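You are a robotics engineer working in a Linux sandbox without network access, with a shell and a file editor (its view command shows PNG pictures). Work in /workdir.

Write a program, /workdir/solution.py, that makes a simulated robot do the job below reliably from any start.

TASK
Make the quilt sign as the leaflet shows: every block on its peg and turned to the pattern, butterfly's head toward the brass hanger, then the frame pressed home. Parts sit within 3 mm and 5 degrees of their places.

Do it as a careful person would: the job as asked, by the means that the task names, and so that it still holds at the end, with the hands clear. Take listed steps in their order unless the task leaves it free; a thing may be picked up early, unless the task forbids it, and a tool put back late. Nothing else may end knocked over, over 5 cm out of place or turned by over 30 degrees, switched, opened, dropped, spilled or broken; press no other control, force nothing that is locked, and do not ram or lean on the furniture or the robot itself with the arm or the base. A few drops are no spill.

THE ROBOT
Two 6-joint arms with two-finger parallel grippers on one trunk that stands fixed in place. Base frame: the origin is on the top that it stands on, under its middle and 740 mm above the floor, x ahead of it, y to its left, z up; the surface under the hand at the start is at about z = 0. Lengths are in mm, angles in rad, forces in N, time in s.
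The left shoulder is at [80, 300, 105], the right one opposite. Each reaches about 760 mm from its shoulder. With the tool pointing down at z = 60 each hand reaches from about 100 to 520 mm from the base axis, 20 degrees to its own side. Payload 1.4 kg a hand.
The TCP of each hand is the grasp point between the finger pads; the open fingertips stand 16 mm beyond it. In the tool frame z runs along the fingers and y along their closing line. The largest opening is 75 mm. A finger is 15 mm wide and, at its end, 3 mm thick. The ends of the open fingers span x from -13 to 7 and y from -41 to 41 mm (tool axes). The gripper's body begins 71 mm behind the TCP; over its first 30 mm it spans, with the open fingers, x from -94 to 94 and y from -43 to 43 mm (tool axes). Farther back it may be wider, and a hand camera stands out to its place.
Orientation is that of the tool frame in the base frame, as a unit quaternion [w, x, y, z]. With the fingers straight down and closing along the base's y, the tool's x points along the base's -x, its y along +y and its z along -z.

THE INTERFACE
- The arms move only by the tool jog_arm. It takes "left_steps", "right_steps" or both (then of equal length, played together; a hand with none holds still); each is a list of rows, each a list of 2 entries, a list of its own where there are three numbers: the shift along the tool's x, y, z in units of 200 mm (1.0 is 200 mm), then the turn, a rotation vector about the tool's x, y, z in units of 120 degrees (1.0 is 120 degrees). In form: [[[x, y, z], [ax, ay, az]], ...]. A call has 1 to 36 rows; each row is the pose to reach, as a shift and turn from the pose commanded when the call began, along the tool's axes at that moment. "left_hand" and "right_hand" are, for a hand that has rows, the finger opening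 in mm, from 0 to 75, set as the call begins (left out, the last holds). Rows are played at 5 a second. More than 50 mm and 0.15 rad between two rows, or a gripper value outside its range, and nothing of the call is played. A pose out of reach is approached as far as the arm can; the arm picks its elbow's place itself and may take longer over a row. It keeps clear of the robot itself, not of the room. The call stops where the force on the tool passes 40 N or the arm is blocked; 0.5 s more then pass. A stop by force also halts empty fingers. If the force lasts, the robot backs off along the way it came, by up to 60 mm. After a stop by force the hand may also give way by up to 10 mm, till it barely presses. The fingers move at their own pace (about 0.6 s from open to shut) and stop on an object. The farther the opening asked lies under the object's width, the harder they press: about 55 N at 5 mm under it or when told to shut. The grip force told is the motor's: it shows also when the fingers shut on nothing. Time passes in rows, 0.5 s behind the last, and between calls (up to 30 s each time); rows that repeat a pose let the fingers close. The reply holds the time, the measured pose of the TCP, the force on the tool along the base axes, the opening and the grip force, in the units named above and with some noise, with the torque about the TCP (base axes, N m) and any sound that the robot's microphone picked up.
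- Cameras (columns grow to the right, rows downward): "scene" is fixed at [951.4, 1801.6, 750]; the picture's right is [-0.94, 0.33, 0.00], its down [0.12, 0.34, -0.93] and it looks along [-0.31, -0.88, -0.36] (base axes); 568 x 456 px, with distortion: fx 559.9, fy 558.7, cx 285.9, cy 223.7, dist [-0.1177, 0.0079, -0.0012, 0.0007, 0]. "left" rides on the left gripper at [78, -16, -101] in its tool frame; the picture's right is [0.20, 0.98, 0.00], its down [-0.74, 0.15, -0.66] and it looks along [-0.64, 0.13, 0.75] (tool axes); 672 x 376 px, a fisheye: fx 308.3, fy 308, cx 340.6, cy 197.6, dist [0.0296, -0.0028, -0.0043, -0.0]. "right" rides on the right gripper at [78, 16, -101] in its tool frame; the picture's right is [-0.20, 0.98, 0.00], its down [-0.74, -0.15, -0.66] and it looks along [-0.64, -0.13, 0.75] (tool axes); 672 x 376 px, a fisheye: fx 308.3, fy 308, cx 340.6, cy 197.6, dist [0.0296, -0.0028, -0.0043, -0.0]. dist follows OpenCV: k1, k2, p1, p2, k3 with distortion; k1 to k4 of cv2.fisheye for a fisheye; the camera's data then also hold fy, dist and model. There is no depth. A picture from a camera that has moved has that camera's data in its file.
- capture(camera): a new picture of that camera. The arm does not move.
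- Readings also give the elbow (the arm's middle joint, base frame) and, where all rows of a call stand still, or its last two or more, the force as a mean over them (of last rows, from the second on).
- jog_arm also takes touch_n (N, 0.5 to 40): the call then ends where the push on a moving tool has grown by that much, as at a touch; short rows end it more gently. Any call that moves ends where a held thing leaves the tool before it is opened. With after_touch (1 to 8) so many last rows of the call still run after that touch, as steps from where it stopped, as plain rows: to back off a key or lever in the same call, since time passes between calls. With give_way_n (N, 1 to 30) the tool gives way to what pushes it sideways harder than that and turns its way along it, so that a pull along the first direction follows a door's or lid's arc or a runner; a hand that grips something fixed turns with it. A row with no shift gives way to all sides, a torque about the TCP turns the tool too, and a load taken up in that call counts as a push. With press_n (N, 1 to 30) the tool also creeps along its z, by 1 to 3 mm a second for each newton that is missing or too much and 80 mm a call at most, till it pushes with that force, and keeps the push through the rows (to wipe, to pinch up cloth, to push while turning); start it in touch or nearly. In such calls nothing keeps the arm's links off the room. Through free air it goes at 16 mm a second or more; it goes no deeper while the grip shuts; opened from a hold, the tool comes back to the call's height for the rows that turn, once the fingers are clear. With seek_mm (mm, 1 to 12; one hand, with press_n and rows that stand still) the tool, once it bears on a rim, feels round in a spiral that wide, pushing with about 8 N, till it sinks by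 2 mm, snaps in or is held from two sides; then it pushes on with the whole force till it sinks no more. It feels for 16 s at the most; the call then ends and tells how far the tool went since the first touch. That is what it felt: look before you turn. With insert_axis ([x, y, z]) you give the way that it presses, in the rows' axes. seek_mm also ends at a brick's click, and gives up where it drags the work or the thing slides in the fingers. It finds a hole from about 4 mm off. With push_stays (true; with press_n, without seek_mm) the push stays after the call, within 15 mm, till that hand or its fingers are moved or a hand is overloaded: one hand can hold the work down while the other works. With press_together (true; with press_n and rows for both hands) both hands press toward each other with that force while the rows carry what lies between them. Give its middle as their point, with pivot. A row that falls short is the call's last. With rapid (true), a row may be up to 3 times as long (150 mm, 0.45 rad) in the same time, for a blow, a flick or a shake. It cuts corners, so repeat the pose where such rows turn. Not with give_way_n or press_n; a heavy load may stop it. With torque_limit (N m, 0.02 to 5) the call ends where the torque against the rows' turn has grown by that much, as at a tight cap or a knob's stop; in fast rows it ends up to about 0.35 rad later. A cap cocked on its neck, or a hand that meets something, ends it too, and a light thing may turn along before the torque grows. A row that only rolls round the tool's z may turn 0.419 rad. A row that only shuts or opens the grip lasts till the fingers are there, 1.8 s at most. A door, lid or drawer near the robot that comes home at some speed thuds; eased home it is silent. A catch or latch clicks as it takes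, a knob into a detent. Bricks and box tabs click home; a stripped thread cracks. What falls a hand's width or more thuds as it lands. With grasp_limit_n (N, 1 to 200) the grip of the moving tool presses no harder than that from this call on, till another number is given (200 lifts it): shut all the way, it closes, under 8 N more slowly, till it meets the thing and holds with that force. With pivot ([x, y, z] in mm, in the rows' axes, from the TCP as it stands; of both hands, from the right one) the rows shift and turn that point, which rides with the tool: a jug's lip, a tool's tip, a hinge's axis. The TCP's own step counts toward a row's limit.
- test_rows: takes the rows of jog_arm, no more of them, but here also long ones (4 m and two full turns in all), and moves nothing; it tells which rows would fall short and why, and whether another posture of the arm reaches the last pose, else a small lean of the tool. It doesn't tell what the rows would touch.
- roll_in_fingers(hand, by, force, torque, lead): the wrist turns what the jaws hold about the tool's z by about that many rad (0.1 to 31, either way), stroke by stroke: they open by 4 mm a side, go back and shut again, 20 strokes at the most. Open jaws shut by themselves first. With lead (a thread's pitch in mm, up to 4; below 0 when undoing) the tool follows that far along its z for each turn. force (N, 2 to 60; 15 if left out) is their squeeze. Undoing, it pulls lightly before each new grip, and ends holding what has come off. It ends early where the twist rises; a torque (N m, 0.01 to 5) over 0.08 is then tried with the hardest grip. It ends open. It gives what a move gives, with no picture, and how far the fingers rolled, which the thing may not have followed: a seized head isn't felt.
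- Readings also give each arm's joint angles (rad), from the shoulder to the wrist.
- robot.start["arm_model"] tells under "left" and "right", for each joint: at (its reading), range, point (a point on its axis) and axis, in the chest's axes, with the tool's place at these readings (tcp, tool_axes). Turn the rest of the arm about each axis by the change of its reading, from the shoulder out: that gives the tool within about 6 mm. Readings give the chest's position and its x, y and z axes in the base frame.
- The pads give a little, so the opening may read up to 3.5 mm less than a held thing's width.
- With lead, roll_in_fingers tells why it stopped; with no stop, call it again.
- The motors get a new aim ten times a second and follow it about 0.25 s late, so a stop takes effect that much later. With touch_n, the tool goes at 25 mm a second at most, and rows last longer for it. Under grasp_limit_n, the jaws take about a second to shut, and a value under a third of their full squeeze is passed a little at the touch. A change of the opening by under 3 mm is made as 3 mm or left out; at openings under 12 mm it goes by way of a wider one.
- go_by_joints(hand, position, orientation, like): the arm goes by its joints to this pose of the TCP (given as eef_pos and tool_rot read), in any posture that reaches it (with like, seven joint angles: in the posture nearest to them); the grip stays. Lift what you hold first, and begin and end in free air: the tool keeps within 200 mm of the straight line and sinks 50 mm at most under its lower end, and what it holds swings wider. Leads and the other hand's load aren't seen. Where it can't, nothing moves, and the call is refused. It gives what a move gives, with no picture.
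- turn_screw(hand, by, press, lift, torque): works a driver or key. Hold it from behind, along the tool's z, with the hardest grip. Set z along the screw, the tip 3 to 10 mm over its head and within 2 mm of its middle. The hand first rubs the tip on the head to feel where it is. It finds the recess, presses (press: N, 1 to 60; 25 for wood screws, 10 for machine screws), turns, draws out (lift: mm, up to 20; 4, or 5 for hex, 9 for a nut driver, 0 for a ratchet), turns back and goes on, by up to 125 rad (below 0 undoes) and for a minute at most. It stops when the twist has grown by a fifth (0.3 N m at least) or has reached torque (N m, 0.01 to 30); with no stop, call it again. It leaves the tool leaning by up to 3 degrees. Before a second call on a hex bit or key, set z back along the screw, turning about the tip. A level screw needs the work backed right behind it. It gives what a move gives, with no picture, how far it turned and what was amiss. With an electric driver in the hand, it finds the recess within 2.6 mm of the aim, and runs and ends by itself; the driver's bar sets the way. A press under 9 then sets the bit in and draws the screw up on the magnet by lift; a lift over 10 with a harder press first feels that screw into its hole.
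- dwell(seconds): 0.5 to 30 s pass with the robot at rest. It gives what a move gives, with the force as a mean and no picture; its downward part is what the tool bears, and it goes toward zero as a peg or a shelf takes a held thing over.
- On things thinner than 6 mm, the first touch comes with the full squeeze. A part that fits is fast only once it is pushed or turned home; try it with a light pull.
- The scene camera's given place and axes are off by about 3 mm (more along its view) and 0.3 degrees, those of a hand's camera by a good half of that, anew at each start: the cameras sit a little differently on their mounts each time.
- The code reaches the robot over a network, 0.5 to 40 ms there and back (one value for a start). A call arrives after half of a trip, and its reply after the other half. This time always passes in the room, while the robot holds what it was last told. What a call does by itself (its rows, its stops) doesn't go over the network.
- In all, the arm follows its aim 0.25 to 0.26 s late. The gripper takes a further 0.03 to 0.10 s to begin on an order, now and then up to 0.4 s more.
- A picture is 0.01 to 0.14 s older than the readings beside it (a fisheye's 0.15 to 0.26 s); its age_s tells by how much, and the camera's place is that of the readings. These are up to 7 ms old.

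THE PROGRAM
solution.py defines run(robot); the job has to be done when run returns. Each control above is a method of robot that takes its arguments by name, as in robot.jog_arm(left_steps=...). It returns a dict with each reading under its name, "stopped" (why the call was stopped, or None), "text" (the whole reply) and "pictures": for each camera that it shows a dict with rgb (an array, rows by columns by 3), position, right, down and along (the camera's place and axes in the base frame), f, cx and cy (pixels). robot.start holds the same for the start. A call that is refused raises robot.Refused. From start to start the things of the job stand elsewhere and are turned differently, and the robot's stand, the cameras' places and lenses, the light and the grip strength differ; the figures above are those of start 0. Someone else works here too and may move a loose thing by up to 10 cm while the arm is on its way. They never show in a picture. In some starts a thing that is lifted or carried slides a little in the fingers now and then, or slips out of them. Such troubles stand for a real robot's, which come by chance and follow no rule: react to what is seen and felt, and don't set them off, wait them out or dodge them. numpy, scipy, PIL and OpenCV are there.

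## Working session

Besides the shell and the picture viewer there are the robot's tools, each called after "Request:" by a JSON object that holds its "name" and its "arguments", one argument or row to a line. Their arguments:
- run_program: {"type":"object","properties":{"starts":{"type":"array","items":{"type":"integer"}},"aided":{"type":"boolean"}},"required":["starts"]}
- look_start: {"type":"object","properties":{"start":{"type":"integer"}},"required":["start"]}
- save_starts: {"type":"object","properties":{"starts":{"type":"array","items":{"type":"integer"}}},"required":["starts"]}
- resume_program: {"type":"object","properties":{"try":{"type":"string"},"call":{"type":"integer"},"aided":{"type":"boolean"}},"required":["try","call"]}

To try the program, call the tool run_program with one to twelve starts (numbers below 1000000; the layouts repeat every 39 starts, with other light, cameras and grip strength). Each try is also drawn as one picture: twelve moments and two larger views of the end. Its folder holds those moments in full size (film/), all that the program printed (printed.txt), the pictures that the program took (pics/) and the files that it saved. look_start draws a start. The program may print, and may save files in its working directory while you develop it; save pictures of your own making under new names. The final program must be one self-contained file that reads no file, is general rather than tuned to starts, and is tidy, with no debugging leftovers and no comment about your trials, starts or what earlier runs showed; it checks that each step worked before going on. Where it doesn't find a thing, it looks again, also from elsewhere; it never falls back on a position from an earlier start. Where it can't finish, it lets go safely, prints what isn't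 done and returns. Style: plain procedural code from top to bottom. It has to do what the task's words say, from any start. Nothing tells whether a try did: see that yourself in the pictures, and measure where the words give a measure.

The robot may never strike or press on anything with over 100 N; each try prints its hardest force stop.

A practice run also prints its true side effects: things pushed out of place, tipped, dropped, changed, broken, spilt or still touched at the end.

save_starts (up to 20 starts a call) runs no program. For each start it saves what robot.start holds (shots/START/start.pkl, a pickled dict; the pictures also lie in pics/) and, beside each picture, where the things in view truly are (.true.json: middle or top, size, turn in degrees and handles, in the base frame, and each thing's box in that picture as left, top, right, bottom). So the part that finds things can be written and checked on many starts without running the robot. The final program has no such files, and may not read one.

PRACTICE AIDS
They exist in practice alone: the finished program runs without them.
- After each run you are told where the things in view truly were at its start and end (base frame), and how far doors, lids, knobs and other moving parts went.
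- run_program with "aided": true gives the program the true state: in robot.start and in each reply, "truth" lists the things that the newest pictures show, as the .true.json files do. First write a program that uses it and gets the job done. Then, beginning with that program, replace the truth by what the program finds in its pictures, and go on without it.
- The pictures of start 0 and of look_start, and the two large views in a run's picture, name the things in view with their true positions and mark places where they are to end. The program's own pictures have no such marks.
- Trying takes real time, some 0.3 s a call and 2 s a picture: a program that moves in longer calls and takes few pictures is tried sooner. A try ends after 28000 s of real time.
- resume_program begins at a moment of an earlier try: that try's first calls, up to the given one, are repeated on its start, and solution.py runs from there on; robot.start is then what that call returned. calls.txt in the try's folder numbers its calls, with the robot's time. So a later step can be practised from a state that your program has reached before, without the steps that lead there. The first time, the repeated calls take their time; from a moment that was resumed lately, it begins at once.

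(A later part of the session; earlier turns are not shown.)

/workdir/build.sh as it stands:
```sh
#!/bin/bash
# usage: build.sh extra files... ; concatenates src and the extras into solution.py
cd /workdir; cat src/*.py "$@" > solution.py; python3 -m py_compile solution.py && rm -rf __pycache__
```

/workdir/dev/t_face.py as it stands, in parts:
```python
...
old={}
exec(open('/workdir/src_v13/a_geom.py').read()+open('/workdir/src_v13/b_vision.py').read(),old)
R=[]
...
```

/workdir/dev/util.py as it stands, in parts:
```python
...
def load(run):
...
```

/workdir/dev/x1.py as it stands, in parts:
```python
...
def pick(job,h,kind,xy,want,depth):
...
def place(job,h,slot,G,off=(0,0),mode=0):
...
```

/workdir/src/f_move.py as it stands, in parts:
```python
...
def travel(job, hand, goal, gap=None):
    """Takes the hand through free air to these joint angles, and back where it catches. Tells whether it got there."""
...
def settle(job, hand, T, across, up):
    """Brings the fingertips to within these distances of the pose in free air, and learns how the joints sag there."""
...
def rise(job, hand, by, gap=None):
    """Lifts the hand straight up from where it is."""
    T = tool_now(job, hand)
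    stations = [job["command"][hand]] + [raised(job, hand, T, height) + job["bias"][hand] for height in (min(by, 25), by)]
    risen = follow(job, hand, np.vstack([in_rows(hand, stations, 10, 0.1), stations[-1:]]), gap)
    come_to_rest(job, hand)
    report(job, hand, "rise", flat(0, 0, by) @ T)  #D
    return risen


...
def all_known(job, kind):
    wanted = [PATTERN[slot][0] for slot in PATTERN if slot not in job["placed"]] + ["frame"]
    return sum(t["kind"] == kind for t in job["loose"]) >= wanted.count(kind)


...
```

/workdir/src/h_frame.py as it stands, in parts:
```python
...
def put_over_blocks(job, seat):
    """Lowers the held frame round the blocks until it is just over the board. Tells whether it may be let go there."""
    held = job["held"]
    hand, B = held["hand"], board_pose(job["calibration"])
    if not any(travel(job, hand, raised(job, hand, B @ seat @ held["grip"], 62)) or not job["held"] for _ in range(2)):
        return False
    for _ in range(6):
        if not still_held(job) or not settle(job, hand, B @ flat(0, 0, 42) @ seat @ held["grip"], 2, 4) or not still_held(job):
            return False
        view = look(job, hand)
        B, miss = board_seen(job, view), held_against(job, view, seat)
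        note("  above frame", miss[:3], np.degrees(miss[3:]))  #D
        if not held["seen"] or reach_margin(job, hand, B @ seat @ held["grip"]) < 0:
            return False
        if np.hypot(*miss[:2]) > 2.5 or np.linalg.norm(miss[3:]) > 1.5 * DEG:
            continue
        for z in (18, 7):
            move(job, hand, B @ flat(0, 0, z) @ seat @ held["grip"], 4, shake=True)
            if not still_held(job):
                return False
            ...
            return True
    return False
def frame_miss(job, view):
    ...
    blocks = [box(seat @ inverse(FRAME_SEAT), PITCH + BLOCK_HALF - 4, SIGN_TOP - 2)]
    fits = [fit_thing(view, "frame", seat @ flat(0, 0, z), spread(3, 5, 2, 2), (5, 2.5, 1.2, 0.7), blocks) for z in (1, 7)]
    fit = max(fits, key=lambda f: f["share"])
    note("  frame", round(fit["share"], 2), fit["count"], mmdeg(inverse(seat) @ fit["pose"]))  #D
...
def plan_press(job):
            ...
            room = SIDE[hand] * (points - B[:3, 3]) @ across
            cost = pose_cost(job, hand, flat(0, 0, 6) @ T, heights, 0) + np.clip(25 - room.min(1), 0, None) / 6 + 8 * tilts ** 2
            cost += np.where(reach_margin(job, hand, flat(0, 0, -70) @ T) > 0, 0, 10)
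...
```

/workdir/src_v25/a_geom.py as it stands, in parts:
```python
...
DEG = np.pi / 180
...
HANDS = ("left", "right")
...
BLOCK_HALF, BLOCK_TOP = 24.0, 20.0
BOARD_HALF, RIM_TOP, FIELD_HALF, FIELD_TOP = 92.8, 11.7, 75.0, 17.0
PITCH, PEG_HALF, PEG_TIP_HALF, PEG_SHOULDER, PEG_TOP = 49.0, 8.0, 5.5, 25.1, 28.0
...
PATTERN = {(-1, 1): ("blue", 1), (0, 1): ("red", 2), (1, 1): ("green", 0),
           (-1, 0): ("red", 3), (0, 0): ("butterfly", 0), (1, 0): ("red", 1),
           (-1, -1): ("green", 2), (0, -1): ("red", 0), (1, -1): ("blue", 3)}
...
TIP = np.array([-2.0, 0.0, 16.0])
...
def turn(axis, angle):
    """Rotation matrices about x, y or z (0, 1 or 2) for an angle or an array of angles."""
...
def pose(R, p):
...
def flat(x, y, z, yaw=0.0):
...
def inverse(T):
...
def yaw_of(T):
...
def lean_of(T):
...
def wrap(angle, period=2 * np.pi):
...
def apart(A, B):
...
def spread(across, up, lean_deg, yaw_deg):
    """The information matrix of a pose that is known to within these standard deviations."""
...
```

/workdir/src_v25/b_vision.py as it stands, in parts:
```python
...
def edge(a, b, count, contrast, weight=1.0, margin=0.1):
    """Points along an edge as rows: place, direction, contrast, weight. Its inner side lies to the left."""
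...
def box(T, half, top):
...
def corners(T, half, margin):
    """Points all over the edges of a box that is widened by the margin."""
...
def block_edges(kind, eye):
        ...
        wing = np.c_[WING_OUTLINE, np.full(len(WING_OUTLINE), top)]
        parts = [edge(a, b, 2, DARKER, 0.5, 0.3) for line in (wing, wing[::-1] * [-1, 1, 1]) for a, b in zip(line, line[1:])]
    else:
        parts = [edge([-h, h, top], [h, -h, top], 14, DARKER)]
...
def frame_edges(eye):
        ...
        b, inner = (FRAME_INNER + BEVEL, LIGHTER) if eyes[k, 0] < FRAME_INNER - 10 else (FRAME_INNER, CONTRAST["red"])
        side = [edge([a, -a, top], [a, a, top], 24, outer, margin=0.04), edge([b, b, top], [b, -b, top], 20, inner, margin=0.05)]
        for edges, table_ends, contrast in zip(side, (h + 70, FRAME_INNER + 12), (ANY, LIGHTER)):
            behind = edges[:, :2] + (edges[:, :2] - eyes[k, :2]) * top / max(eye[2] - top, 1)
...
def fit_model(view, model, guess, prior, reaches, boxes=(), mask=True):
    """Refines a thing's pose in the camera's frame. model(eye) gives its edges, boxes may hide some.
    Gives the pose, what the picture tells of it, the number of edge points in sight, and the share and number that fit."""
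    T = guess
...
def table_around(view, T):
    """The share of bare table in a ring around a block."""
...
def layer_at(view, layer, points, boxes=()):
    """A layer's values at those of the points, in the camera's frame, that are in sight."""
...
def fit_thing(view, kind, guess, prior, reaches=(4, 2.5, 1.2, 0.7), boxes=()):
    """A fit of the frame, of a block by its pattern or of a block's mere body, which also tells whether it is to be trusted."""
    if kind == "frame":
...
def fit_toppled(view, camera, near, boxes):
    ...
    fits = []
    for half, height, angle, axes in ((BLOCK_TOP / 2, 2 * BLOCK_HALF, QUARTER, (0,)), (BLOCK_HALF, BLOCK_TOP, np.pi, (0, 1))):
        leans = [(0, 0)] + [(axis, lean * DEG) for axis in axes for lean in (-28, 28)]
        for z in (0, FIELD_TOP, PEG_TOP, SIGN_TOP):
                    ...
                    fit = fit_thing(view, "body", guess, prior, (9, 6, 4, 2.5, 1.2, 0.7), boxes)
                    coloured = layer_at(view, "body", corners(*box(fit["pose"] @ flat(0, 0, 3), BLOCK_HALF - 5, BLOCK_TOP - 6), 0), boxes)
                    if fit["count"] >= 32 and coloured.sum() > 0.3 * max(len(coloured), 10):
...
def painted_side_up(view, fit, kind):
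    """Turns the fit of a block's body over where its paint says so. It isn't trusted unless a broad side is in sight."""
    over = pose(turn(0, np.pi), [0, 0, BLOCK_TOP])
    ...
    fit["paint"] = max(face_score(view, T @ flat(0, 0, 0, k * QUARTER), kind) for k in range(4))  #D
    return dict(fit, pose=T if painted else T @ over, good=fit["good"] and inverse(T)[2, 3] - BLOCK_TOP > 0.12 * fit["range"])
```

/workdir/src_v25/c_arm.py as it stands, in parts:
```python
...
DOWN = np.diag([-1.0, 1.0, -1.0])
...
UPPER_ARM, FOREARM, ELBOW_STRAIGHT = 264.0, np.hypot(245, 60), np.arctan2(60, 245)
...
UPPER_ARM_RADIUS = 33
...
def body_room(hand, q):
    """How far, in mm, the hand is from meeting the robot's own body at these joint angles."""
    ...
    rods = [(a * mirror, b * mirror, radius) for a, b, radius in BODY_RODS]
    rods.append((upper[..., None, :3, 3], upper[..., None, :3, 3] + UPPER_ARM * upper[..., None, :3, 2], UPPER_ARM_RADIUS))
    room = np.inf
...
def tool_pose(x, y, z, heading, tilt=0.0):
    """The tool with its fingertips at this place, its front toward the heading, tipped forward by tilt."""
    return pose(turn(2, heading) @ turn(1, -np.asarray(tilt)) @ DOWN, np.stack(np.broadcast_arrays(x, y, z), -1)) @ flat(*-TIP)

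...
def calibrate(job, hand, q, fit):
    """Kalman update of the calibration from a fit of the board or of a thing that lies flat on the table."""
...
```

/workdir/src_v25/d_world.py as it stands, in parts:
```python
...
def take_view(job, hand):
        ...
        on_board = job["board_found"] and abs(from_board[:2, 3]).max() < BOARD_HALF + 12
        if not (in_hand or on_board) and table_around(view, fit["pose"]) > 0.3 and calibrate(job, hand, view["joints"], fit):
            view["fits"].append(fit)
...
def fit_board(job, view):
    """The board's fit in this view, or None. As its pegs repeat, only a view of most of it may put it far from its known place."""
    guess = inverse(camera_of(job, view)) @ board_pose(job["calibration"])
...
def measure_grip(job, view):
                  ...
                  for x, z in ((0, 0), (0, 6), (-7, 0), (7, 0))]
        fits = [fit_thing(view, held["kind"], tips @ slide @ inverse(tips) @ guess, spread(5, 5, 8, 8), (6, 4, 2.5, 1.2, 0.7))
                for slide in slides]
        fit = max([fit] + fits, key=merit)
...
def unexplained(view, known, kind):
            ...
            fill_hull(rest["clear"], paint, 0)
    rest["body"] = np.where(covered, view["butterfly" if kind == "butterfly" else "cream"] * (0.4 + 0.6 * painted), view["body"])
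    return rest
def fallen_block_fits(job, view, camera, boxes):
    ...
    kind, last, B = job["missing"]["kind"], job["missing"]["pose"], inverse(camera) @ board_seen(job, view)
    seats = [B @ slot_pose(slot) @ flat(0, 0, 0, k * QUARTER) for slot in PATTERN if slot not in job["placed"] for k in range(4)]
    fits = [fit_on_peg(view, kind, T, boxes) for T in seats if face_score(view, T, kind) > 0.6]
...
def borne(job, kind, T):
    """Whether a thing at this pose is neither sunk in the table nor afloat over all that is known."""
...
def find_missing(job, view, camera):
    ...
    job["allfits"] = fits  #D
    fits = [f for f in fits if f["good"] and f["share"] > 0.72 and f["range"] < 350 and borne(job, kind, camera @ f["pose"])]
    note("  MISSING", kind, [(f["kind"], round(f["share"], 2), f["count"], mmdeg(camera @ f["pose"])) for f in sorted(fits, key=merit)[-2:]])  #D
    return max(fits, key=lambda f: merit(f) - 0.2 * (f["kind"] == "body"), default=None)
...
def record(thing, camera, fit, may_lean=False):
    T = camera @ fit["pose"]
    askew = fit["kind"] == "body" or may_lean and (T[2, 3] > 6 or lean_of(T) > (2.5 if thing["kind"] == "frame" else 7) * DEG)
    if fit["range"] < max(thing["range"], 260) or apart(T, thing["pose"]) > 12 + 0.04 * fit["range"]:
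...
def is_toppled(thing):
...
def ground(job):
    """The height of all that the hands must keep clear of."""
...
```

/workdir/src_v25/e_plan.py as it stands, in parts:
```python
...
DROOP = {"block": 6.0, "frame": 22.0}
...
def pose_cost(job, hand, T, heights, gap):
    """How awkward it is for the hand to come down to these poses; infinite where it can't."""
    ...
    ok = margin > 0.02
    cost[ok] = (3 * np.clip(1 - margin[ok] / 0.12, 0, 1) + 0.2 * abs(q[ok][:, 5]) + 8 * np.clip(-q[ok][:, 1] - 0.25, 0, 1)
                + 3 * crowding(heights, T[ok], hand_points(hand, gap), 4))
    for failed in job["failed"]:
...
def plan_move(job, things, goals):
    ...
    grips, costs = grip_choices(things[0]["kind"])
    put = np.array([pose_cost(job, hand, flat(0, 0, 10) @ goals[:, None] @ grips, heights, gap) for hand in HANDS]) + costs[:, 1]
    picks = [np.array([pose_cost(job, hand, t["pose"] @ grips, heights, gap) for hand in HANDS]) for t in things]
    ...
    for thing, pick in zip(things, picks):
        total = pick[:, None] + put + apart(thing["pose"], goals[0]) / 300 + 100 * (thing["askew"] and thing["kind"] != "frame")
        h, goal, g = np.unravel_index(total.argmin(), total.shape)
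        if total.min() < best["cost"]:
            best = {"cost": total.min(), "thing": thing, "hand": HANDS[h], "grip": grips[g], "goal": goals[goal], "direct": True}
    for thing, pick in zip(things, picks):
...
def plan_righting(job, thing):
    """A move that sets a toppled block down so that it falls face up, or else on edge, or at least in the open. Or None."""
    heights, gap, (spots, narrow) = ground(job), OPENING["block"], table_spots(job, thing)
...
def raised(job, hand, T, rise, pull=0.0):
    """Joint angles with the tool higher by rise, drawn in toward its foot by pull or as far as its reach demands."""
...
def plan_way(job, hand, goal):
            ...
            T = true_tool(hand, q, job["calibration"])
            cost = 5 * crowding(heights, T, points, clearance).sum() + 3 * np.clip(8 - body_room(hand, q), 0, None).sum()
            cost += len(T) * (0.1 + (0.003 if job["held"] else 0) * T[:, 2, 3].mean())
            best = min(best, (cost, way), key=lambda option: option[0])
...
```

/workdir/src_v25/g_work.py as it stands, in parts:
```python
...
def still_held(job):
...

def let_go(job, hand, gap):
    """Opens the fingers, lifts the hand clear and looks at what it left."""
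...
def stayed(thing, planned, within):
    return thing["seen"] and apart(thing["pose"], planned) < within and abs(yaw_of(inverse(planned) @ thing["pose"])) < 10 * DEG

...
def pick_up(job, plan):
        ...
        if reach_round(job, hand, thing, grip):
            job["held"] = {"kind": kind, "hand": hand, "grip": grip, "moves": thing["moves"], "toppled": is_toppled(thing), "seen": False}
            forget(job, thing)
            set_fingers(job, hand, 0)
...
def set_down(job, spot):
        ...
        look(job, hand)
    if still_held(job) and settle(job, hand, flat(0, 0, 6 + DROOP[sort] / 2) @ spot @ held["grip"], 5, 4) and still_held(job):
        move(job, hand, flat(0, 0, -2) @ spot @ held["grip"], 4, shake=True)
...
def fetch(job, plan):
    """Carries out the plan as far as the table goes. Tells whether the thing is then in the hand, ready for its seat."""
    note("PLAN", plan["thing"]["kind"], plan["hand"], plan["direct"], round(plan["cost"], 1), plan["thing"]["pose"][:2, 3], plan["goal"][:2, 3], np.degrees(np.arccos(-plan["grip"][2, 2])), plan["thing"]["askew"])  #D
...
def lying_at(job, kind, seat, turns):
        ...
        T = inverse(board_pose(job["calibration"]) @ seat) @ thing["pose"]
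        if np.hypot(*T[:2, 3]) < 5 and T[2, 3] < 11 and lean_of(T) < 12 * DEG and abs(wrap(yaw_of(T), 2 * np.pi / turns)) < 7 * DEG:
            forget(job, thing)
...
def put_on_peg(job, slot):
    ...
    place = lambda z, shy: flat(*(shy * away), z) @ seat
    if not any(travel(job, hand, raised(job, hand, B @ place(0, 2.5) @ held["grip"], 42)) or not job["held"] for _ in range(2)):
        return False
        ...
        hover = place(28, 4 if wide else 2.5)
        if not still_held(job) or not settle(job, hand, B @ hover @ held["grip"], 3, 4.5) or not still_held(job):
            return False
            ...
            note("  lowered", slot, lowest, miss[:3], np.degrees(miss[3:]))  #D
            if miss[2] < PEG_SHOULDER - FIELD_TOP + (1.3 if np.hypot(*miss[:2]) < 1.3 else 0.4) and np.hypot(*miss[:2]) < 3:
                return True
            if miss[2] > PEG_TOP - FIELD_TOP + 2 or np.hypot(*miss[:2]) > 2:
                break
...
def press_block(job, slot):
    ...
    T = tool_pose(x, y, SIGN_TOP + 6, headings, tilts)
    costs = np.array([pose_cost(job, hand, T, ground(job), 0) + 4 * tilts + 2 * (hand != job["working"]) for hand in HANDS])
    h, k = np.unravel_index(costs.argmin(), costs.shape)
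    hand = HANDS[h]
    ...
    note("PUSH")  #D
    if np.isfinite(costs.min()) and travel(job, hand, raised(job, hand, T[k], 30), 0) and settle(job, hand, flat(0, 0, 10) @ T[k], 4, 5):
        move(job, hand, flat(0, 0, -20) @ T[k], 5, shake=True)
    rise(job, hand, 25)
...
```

```bash
cd /workdir; python3 - <<'EOF'
def rep(f,*pairs):
    p='src/'+f+'.py'; s=open(p).read()
    for a,b in pairs:
        assert s.count(a)==1,(f,a,s.count(a))
        s=s.replace(a,b)
    open(p,'w').write(s)
rep('b_vision',
('for line in (wing, wing[::-1] * [-1, 1, 1]) for a, b','for line in (wing, wing[::-1] * [-1, 1, 1])\n                 for a, b'),
('24, outer, margin=0.04), edge(','24, outer, margin=0.04),\n                edge('),
('''may hide some.
    Gives the pose, what the picture tells of it, the number of edge points in sight, and the share and number that fit."""''','''may hide some. Gives the pose,
    what the picture tells of it, the number of edge points in sight, and the share and number that fit."""'''),
("A fit of the frame, of a block by its pattern or of a block's mere body, which also tells whether it is to be trusted.","A fit of the frame, of a block by its pattern or of a block's mere body, and whether it is to be trusted."),
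('QUARTER, (0,)), (BLOCK_HALF, BLOCK_TOP, np.pi, (0, 1))):','QUARTER, (0,)),\n                                      (BLOCK_HALF, BLOCK_TOP, np.pi, (0, 1))):'),
('''                    coloured = layer_at(view, "body", corners(*box(fit["pose"] @ flat(0, 0, 3), BLOCK_HALF - 5, BLOCK_TOP - 6), 0), boxes)''',
'''                    core = box(fit["pose"] @ flat(0, 0, 3), BLOCK_HALF - 5, BLOCK_TOP - 6)
                    coloured = layer_at(view, "body", corners(*core, 0), boxes)'''),
("Turns the fit of a block's body over where its paint says so. It isn't trusted unless a broad side is in sight.","Turns the fit of a block's body over where its paint says so. It is trusted only with a broad side in sight."),
('''    return dict(fit, pose=T if painted else T @ over, good=fit["good"] and inverse(T)[2, 3] - BLOCK_TOP > 0.12 * fit["range"])''',
'''    broad_side_shows = inverse(T)[2, 3] - BLOCK_TOP > 0.12 * fit["range"]
    return dict(fit, pose=T if painted else T @ over, good=fit["good"] and broad_side_shows)'''),
)
rep('c_arm',
('''    rods.append((upper[..., None, :3, 3], upper[..., None, :3, 3] + UPPER_ARM * upper[..., None, :3, 2], UPPER_ARM_RADIUS))''',
'''    shoulder = upper[..., None, :3, 3]
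    rods.append((shoulder, shoulder + UPPER_ARM * upper[..., None, :3, 2], UPPER_ARM_RADIUS))'''),
('''    return pose(turn(2, heading) @ turn(1, -np.asarray(tilt)) @ DOWN, np.stack(np.broadcast_arrays(x, y, z), -1)) @ flat(*-TIP)''',
'''    R = turn(2, heading) @ turn(1, -np.asarray(tilt)) @ DOWN
    return pose(R, np.stack(np.broadcast_arrays(x, y, z), -1)) @ flat(*-TIP)'''),
)
rep('d_world',
('''        if not (in_hand or on_board) and table_around(view, fit["pose"]) > 0.3 and calibrate(job, hand, view["joints"], fit):''',
'''        on_table = not (in_hand or on_board) and table_around(view, fit["pose"]) > 0.3
        if on_table and calibrate(job, hand, view["joints"], fit):'''),
("The board's fit in this view, or None. As its pegs repeat, only a view of most of it may put it far from its known place.","The board's fit in this view, or None. As its pegs repeat, only a view of most of it may shift it far."),
('''spread(5, 5, 8, 8), (6, 4, 2.5, 1.2, 0.7))
                for slide in slides]''','''spread(5, 5, 8, 8),
                          (6, 4, 2.5, 1.2, 0.7)) for slide in slides]'''),
('''    rest["body"] = np.where(covered, view["butterfly" if kind == "butterfly" else "cream"] * (0.4 + 0.6 * painted), view["body"])''',
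'''    plain = view["butterfly" if kind == "butterfly" else "cream"]
    rest["body"] = np.where(covered, plain * (0.4 + 0.6 * painted), view["body"])'''),
('''for slot in PATTERN if slot not in job["placed"] for k in range(4)]''','''for slot in PATTERN if slot not in job["placed"]
             for k in range(4)]'''),
('''f["range"] < 350 and borne(''','''f["range"] < 350
            and borne('''),
('''    askew = fit["kind"] == "body" or may_lean and (T[2, 3] > 6 or lean_of(T) > (2.5 if thing["kind"] == "frame" else 7) * DEG)''',
'''    leans = lean_of(T) > (2.5 if thing["kind"] == "frame" else 7) * DEG
    askew = fit["kind"] == "body" or may_lean and (T[2, 3] > 6 or leans)'''),
)
rep('e_plan',
('''0.2 * abs(q[ok][:, 5]) + 8 * np.clip(-q[ok][:, 1] - 0.25, 0, 1)
                + 3''','''0.2 * abs(q[ok][:, 5])
                + 8 * np.clip(-q[ok][:, 1] - 0.25, 0, 1) + 3'''),
('''    put = np.array([pose_cost(job, hand, flat(0, 0, 10) @ goals[:, None] @ grips, heights, gap) for hand in HANDS]) + costs[:, 1]''',
'''    over_goals = flat(0, 0, 10) @ goals[:, None] @ grips
    put = np.array([pose_cost(job, hand, over_goals, heights, gap) for hand in HANDS]) + costs[:, 1]'''),
('''        total = pick[:, None] + put + apart(thing["pose"], goals[0]) / 300 + 100 * (thing["askew"] and thing["kind"] != "frame")''',
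'''        crooked_grip = thing["askew"] and thing["kind"] != "frame"
        total = pick[:, None] + put + apart(thing["pose"], goals[0]) / 300 + 100 * crooked_grip'''),
('''"grip": grips[g], "goal": goals[goal], "direct": True}''','''"goal": goals[goal], "direct": True,
                    "grip": grips[g]}'''),
("A move that sets a toppled block down so that it falls face up, or else on edge, or at least in the open. Or None.","A move that sets a toppled block down to fall face up, or else on edge, or at least in the open. Or None."),
('''clearance).sum() + 3 * np.clip(8 - body_room(hand, q), 0, None).sum()''','''clearance).sum()
            cost += 3 * np.clip(8 - body_room(hand, q), 0, None).sum()'''),
)
rep('f_move',
('''    stations = [job["command"][hand]] + [raised(job, hand, T, height) + job["bias"][hand] for height in (min(by, 25), by)]''',
'''    stations = [job["command"][hand]] + [raised(job, hand, T, z) + job["bias"][hand] for z in (min(by, 25), by)]'''),
)
rep('g_work',
('''    return thing["seen"] and apart(thing["pose"], planned) < within and abs(yaw_of(inverse(planned) @ thing["pose"])) < 10 * DEG''',
'''    turned_by = abs(yaw_of(inverse(planned) @ thing["pose"]))
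    return thing["seen"] and apart(thing["pose"], planned) < within and turned_by < 10 * DEG'''),
('''"moves": thing["moves"], "toppled": is_toppled(thing), "seen": False}''','''"moves": thing["moves"],
                           "toppled": is_toppled(thing), "seen": False}'''),
('''    if still_held(job) and settle(job, hand, flat(0, 0, 6 + DROOP[sort] / 2) @ spot @ held["grip"], 5, 4) and still_held(job):''',
'''    if hold_at(job, flat(0, 0, 6 + DROOP[sort] / 2) @ spot, 5, 4):'''),
('''def let_go(job, hand, gap):''','''def carry_over(job, T, height):
    """Carries the held thing to this height over the pose T. Tells whether it got there."""
    hand, grip = job["held"]["hand"], job["held"]["grip"]
    return any(travel(job, hand, raised(job, hand, T @ grip, height)) or not job["held"] for _ in range(2))


def hold_at(job, T, across, up):
    """Brings the held thing to within these distances of the pose T. Tells whether it is there and still held."""
    held = job["held"]
    return still_held(job) and settle(job, held["hand"], T @ held["grip"], across, up) and still_held(job)


def let_go(job, hand, gap):'''),
("Carries out the plan as far as the table goes. Tells whether the thing is then in the hand, ready for its seat.","Carries out the plan as far as the table goes. Tells whether the thing is then held, ready for its seat."),
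('''        if np.hypot(*T[:2, 3]) < 5 and T[2, 3] < 11 and lean_of(T) < 12 * DEG and abs(wrap(yaw_of(T), 2 * np.pi / turns)) < 7 * DEG:''',
'''        turned_by = abs(wrap(yaw_of(T), 2 * np.pi / turns))
        if np.hypot(*T[:2, 3]) < 5 and T[2, 3] < 11 and lean_of(T) < 12 * DEG and turned_by < 7 * DEG:'''),
('''    if not any(travel(job, hand, raised(job, hand, B @ place(0, 2.5) @ held["grip"], 42)) or not job["held"] for _ in range(2)):''',
'''    if not carry_over(job, B @ place(0, 2.5), 42):'''),
('''        if not still_held(job) or not settle(job, hand, B @ hover @ held["grip"], 3, 4.5) or not still_held(job):''','''        if not hold_at(job, B @ hover, 3, 4.5):'''),
('''            if miss[2] < PEG_SHOULDER - FIELD_TOP + (1.3 if np.hypot(*miss[:2]) < 1.3 else 0.4) and np.hypot(*miss[:2]) < 3:
                return True
            if miss[2] > PEG_TOP - FIELD_TOP + 2 or np.hypot(*miss[:2]) > 2:''',
'''            aside = np.hypot(*miss[:2])
            if miss[2] < PEG_SHOULDER - FIELD_TOP + (1.3 if aside < 1.3 else 0.4) and aside < 3:
                return True
            if miss[2] > PEG_TOP - FIELD_TOP + 2 or aside > 2:'''),
('''    costs = np.array([pose_cost(job, hand, T, ground(job), 0) + 4 * tilts + 2 * (hand != job["working"]) for hand in HANDS])
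''','''    costs = np.array([pose_cost(job, hand, T, ground(job), 0) + 2 * (hand != job["working"]) for hand in HANDS])
    costs += 4 * tilts
'''),
('''    if np.isfinite(costs.min()) and travel(job, hand, raised(job, hand, T[k], 30), 0) and settle(job, hand, flat(0, 0, 10) @ T[k], 4, 5):
''','''    over_it = np.isfinite(costs.min()) and travel(job, hand, raised(job, hand, T[k], 30), 0)
    if over_it and settle(job, hand, flat(0, 0, 10) @ T[k], 4, 5):
'''),
)
rep('h_frame',
('''    if not any(travel(job, hand, raised(job, hand, B @ seat @ held["grip"], 62)) or not job["held"] for _ in range(2)):''','''    if not carry_over(job, B @ seat, 62):'''),
('''        if not still_held(job) or not settle(job, hand, B @ flat(0, 0, 42) @ seat @ held["grip"], 2, 4) or not still_held(job):''','''        if not hold_at(job, B @ flat(0, 0, 42) @ seat, 2, 4):'''),
('''(5, 2.5, 1.2, 0.7), blocks) for z in (1, 7)]''','''(5, 2.5, 1.2, 0.7), blocks)
            for z in (1, 7)]'''),
('''heights, 0) + np.clip(25 - room.min(1), 0, None) / 6 + 8 * tilts ** 2''','''heights, 0) + 8 * tilts ** 2
            cost += np.clip(25 - room.min(1), 0, None) / 6'''),
)
EOF
for f in src/*.py; do awk -v f=$f 'length>120 && !/#D$/ {print f":"NR": "$0}' $f; done; ./build.sh dev/logwrap.py dev/debug.py; python3 -c "import solution" ; rm -rf __pycache__ notes.txt; cat shots/0/pics/*scene*.true.json | head -c 2500
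```

```text
{"time_s": 0.0, "things": [{"name": "blue quilt block", "centre": [269.0, 356.0, 10.0], "size": [48.0, 48.0, 20.0], "yaw": -164.0, "tilt": 0, "foot_top_z": [0.0, 20.0], "box": [332, 254, 353, 269]}, {"name": "red quilt block", "centre": [396.0, 350.0, 10.0], "size": [48.0, 48.0, 20.0], "yaw": 106.0, "tilt": 0, "foot_top_z": [0.0, 20.0], "box": [293, 260, 315, 275]}, {"name": "green quilt block", "centre": [601.0, 285.0, 10.0], "size": [48.0, 48.0, 20.0], "yaw": -148.0, "tilt": 0, "foot_top_z": [0.0, 20.0], "box": [223, 261, 245, 276]}, {"name": "red quilt block", "centre": [85.0, 94.0, 10.0], "size": [48.0, 48.0, 20.0], "yaw": -2.0, "tilt": 0, "foot_top_z": [0.0, 20.0], "box": [349, 221, 367, 232]}, {"name": "butterfly block", "centre": [455.0, 459.0, 10.0], "size": [48.0, 48.0, 20.0], "yaw": 55.0, "tilt": 0, "foot_top_z": [0.0, 20.0], "box": [288, 277, 308, 293]}, {"name": "red quilt block", "centre": [364.0, -226.0, 10.0], "size": [48.0, 48.0, 20.0], "yaw": 65.0, "tilt": 0, "foot_top_z": [0.0, 20.0], "box": [253, 203, 266, 210]}, {"name": "green quilt block", "centre": [174.0, -35.0, 10.0], "size": [48.0, 48.0, 20.0], "yaw": -100.0, "tilt": 0, "foot_top_z": [0.0, 20.0], "box": [315, 212, 330, 222]}, {"name": "red quilt block", "centre": [475.0, 305.0, 10.0], "size": [48.0, 48.0, 20.0], "yaw": -60.0, "tilt": 0, "foot_top_z": [0.0, 20.0], "box": [264, 257, 286, 272]}, {"name": "blue quilt block", "centre": [430.0, 192.0, 10.0], "size": [48.0, 48.0, 20.0], "yaw": 26.0, "tilt": 0, "foot_top_z": [0.0, 20.0], "box": [267, 242, 288, 255]}, {"name": "quilt sign frame", "centre": [472.0, -86.0, 17.0], "size": [186.0, 186.0, 35.0], "yaw": -142.0, "tilt": 0, "foot_top_z": [0.0, 35.0], "box": [215, 205, 278, 238]}, {"name": "red enamel paint can", "centre": [304.0, -346.0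, 37.0], "size": [74.0, 74.0, 74.0], "yaw": -136.0, "tilt": 0, "foot_top_z": [0.0, 74.0], "box": [257, 186, 274, 202]}, {"name": "quilt sign board", "centre": [298.0, 127.0, 14.0], "size": [186.0, 218.0, 28.0], "yaw": -135.0, "tilt": 0, "foot_top_z": [0.0, 28.0], "box": [276, 225, 346, 253]}, {"name": "blue enamel paint can", "centre": [223.0, -400.0, 37.0], "size": [74.0, 74.0, 74.0], "yaw": -148.0, "tilt": 0, "foot_top_z": [0.0, 74.0], "box": [274, 184, 277, 196]}, {"name": "green enamel paint can", "centre": [173.0, -484.0, 37.0], "size": [74.0, 74.0, 74.0], "yaw": -119.0, "tilt": 0, "foot_top_z": [0.0, 74.0]}, {"name": "daisy spinner leaflet", "centre": [743.0, -319.0, 133.0], "size": [420.0, 19
```

```bash
cd /workdir; cat tools_leaf.py; ls shots | tr '\n' ' '; ls v | head -80 | tr '\n' ' '; python3 -c "
import json,glob
for s in (0,1,2,5):
    t=json.load(open(glob.glob(f'shots/{s}/pics/*scene*.true.json')[0]))
    print(s,[(x['name'],x['centre'],x['yaw']) for x in t['things'] if 'block' not in x['name']], [k for k in t if k!='things'])
"
```

```text
import cv2,numpy as np,json
out=[]
for s in range(39):
    im=cv2.imread(f'shots/{s}/pics/000_scene.png')
    for t in json.load(open(f'shots/{s}/pics/000_scene.true.json'))['things']:
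        if t['name']=='quilt sign leaflet' and 'box' in t:
            l,tp,r,b=t['box']; l=max(l,0);tp=max(tp,0)
            c=im[tp:b,l:r]
            k=400/max(c.shape[:2]); c=cv2.resize(c,None,fx=k,fy=k,interpolation=cv2.INTER_CUBIC)
            o=np.zeros((400,400,3),np.uint8); o[:c.shape[0],:c.shape[1]]=c[:400,:400]
            cv2.putText(o,str(s),(5,30),0,1,(0,0,255),2); out.append(o)
print(len(out))
for k in range(2):
    sub=out[k*16:(k+1)*16]
    while len(sub)<16: sub.append(np.zeros_like(out[0]))
    cv2.imwrite(f'v/l{k}.png',np.vstack([np.hstack(sub[r*4:r*4+4]) for r in range(4)]))
im=cv2.imread('shots/3/pics/000_scene.png')
cv2.imwrite('v/a.png',cv2.resize(im[100:290,20:250],None,fx=6,fy=6,interpolation=cv2.INTER_CUBIC))
0 1 10 11 12 13 14 15 16 17 18 19 2 20 21 22 23 24 25 26 27 28 29 3 30 31 32 33 34 35 36 37 38 39 4 5 6 7 8 9 a.png b.png fly.png l0.png l1.png m0.png m1.png m2.png m3.png m4.png 0 [('quilt sign frame', [472.0, -86.0, 17.0], -142.0), ('red enamel paint can', [304.0, -346.0, 37.0], -136.0), ('quilt sign board', [298.0, 127.0, 14.0], -135.0), ('blue enamel paint can', [223.0, -400.0, 37.0], -148.0), ('green enamel paint can', [173.0, -484.0, 37.0], -119.0), ('daisy spinner leaflet', [743.0, -319.0, 133.0], 45.0), ('quilt sign leaflet', [792.0, 160.0, 133.0], -140.0)] ['time_s']
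1 [('quilt sign frame', [545.0, -61.0, 17.0], 131.0), ('red enamel paint can', [304.0, -346.0, 37.0], -136.0), ('quilt sign board', [298.0, 127.0, 14.0], -135.0), ('blue enamel paint can', [223.0, -400.0, 37.0], -148.0), ('green enamel paint can', [173.0, -484.0, 37.0], -119.0), ('daisy spinner leaflet', [743.0, -319.0, 133.0], 45.0), ('quilt sign leaflet', [784.0, 164.0, 133.0], -135.0)] ['time_s']
2 [('quilt sign frame', [468.0, -46.0, 17.0], -29.0), ('red enamel paint can', [304.0, -346.0, 37.0], -136.0), ('quilt sign board', [298.0, 127.0, 14.0], -135.0), ('blue enamel paint can', [223.0, -400.0, 37.0], -148.0), ('green enamel paint can', [173.0, -484.0, 37.0], -119.0), ('daisy spinner leaflet', [743.0, -319.0, 133.0], 45.0), ('quilt sign leaflet', [804.0, 183.0, 133.0], -139.0)] ['time_s']
5 [('quilt sign frame', [593.0, -98.0, 17.0], -22.0), ('quilt sign board', [321.0, -100.0, 14.0], -90.0), ('quilt sign leaflet', [657.0, 273.0, 133.0], -90.0), ('red enamel paint can', [660.0, -430.0, 37.0], -91.0), ('blue enamel paint can', [640.0, -525.0, 37.0], -103.0), ('green enamel paint can', [665.0, -620.0, 37.0], -74.0)] ['time_s']
```

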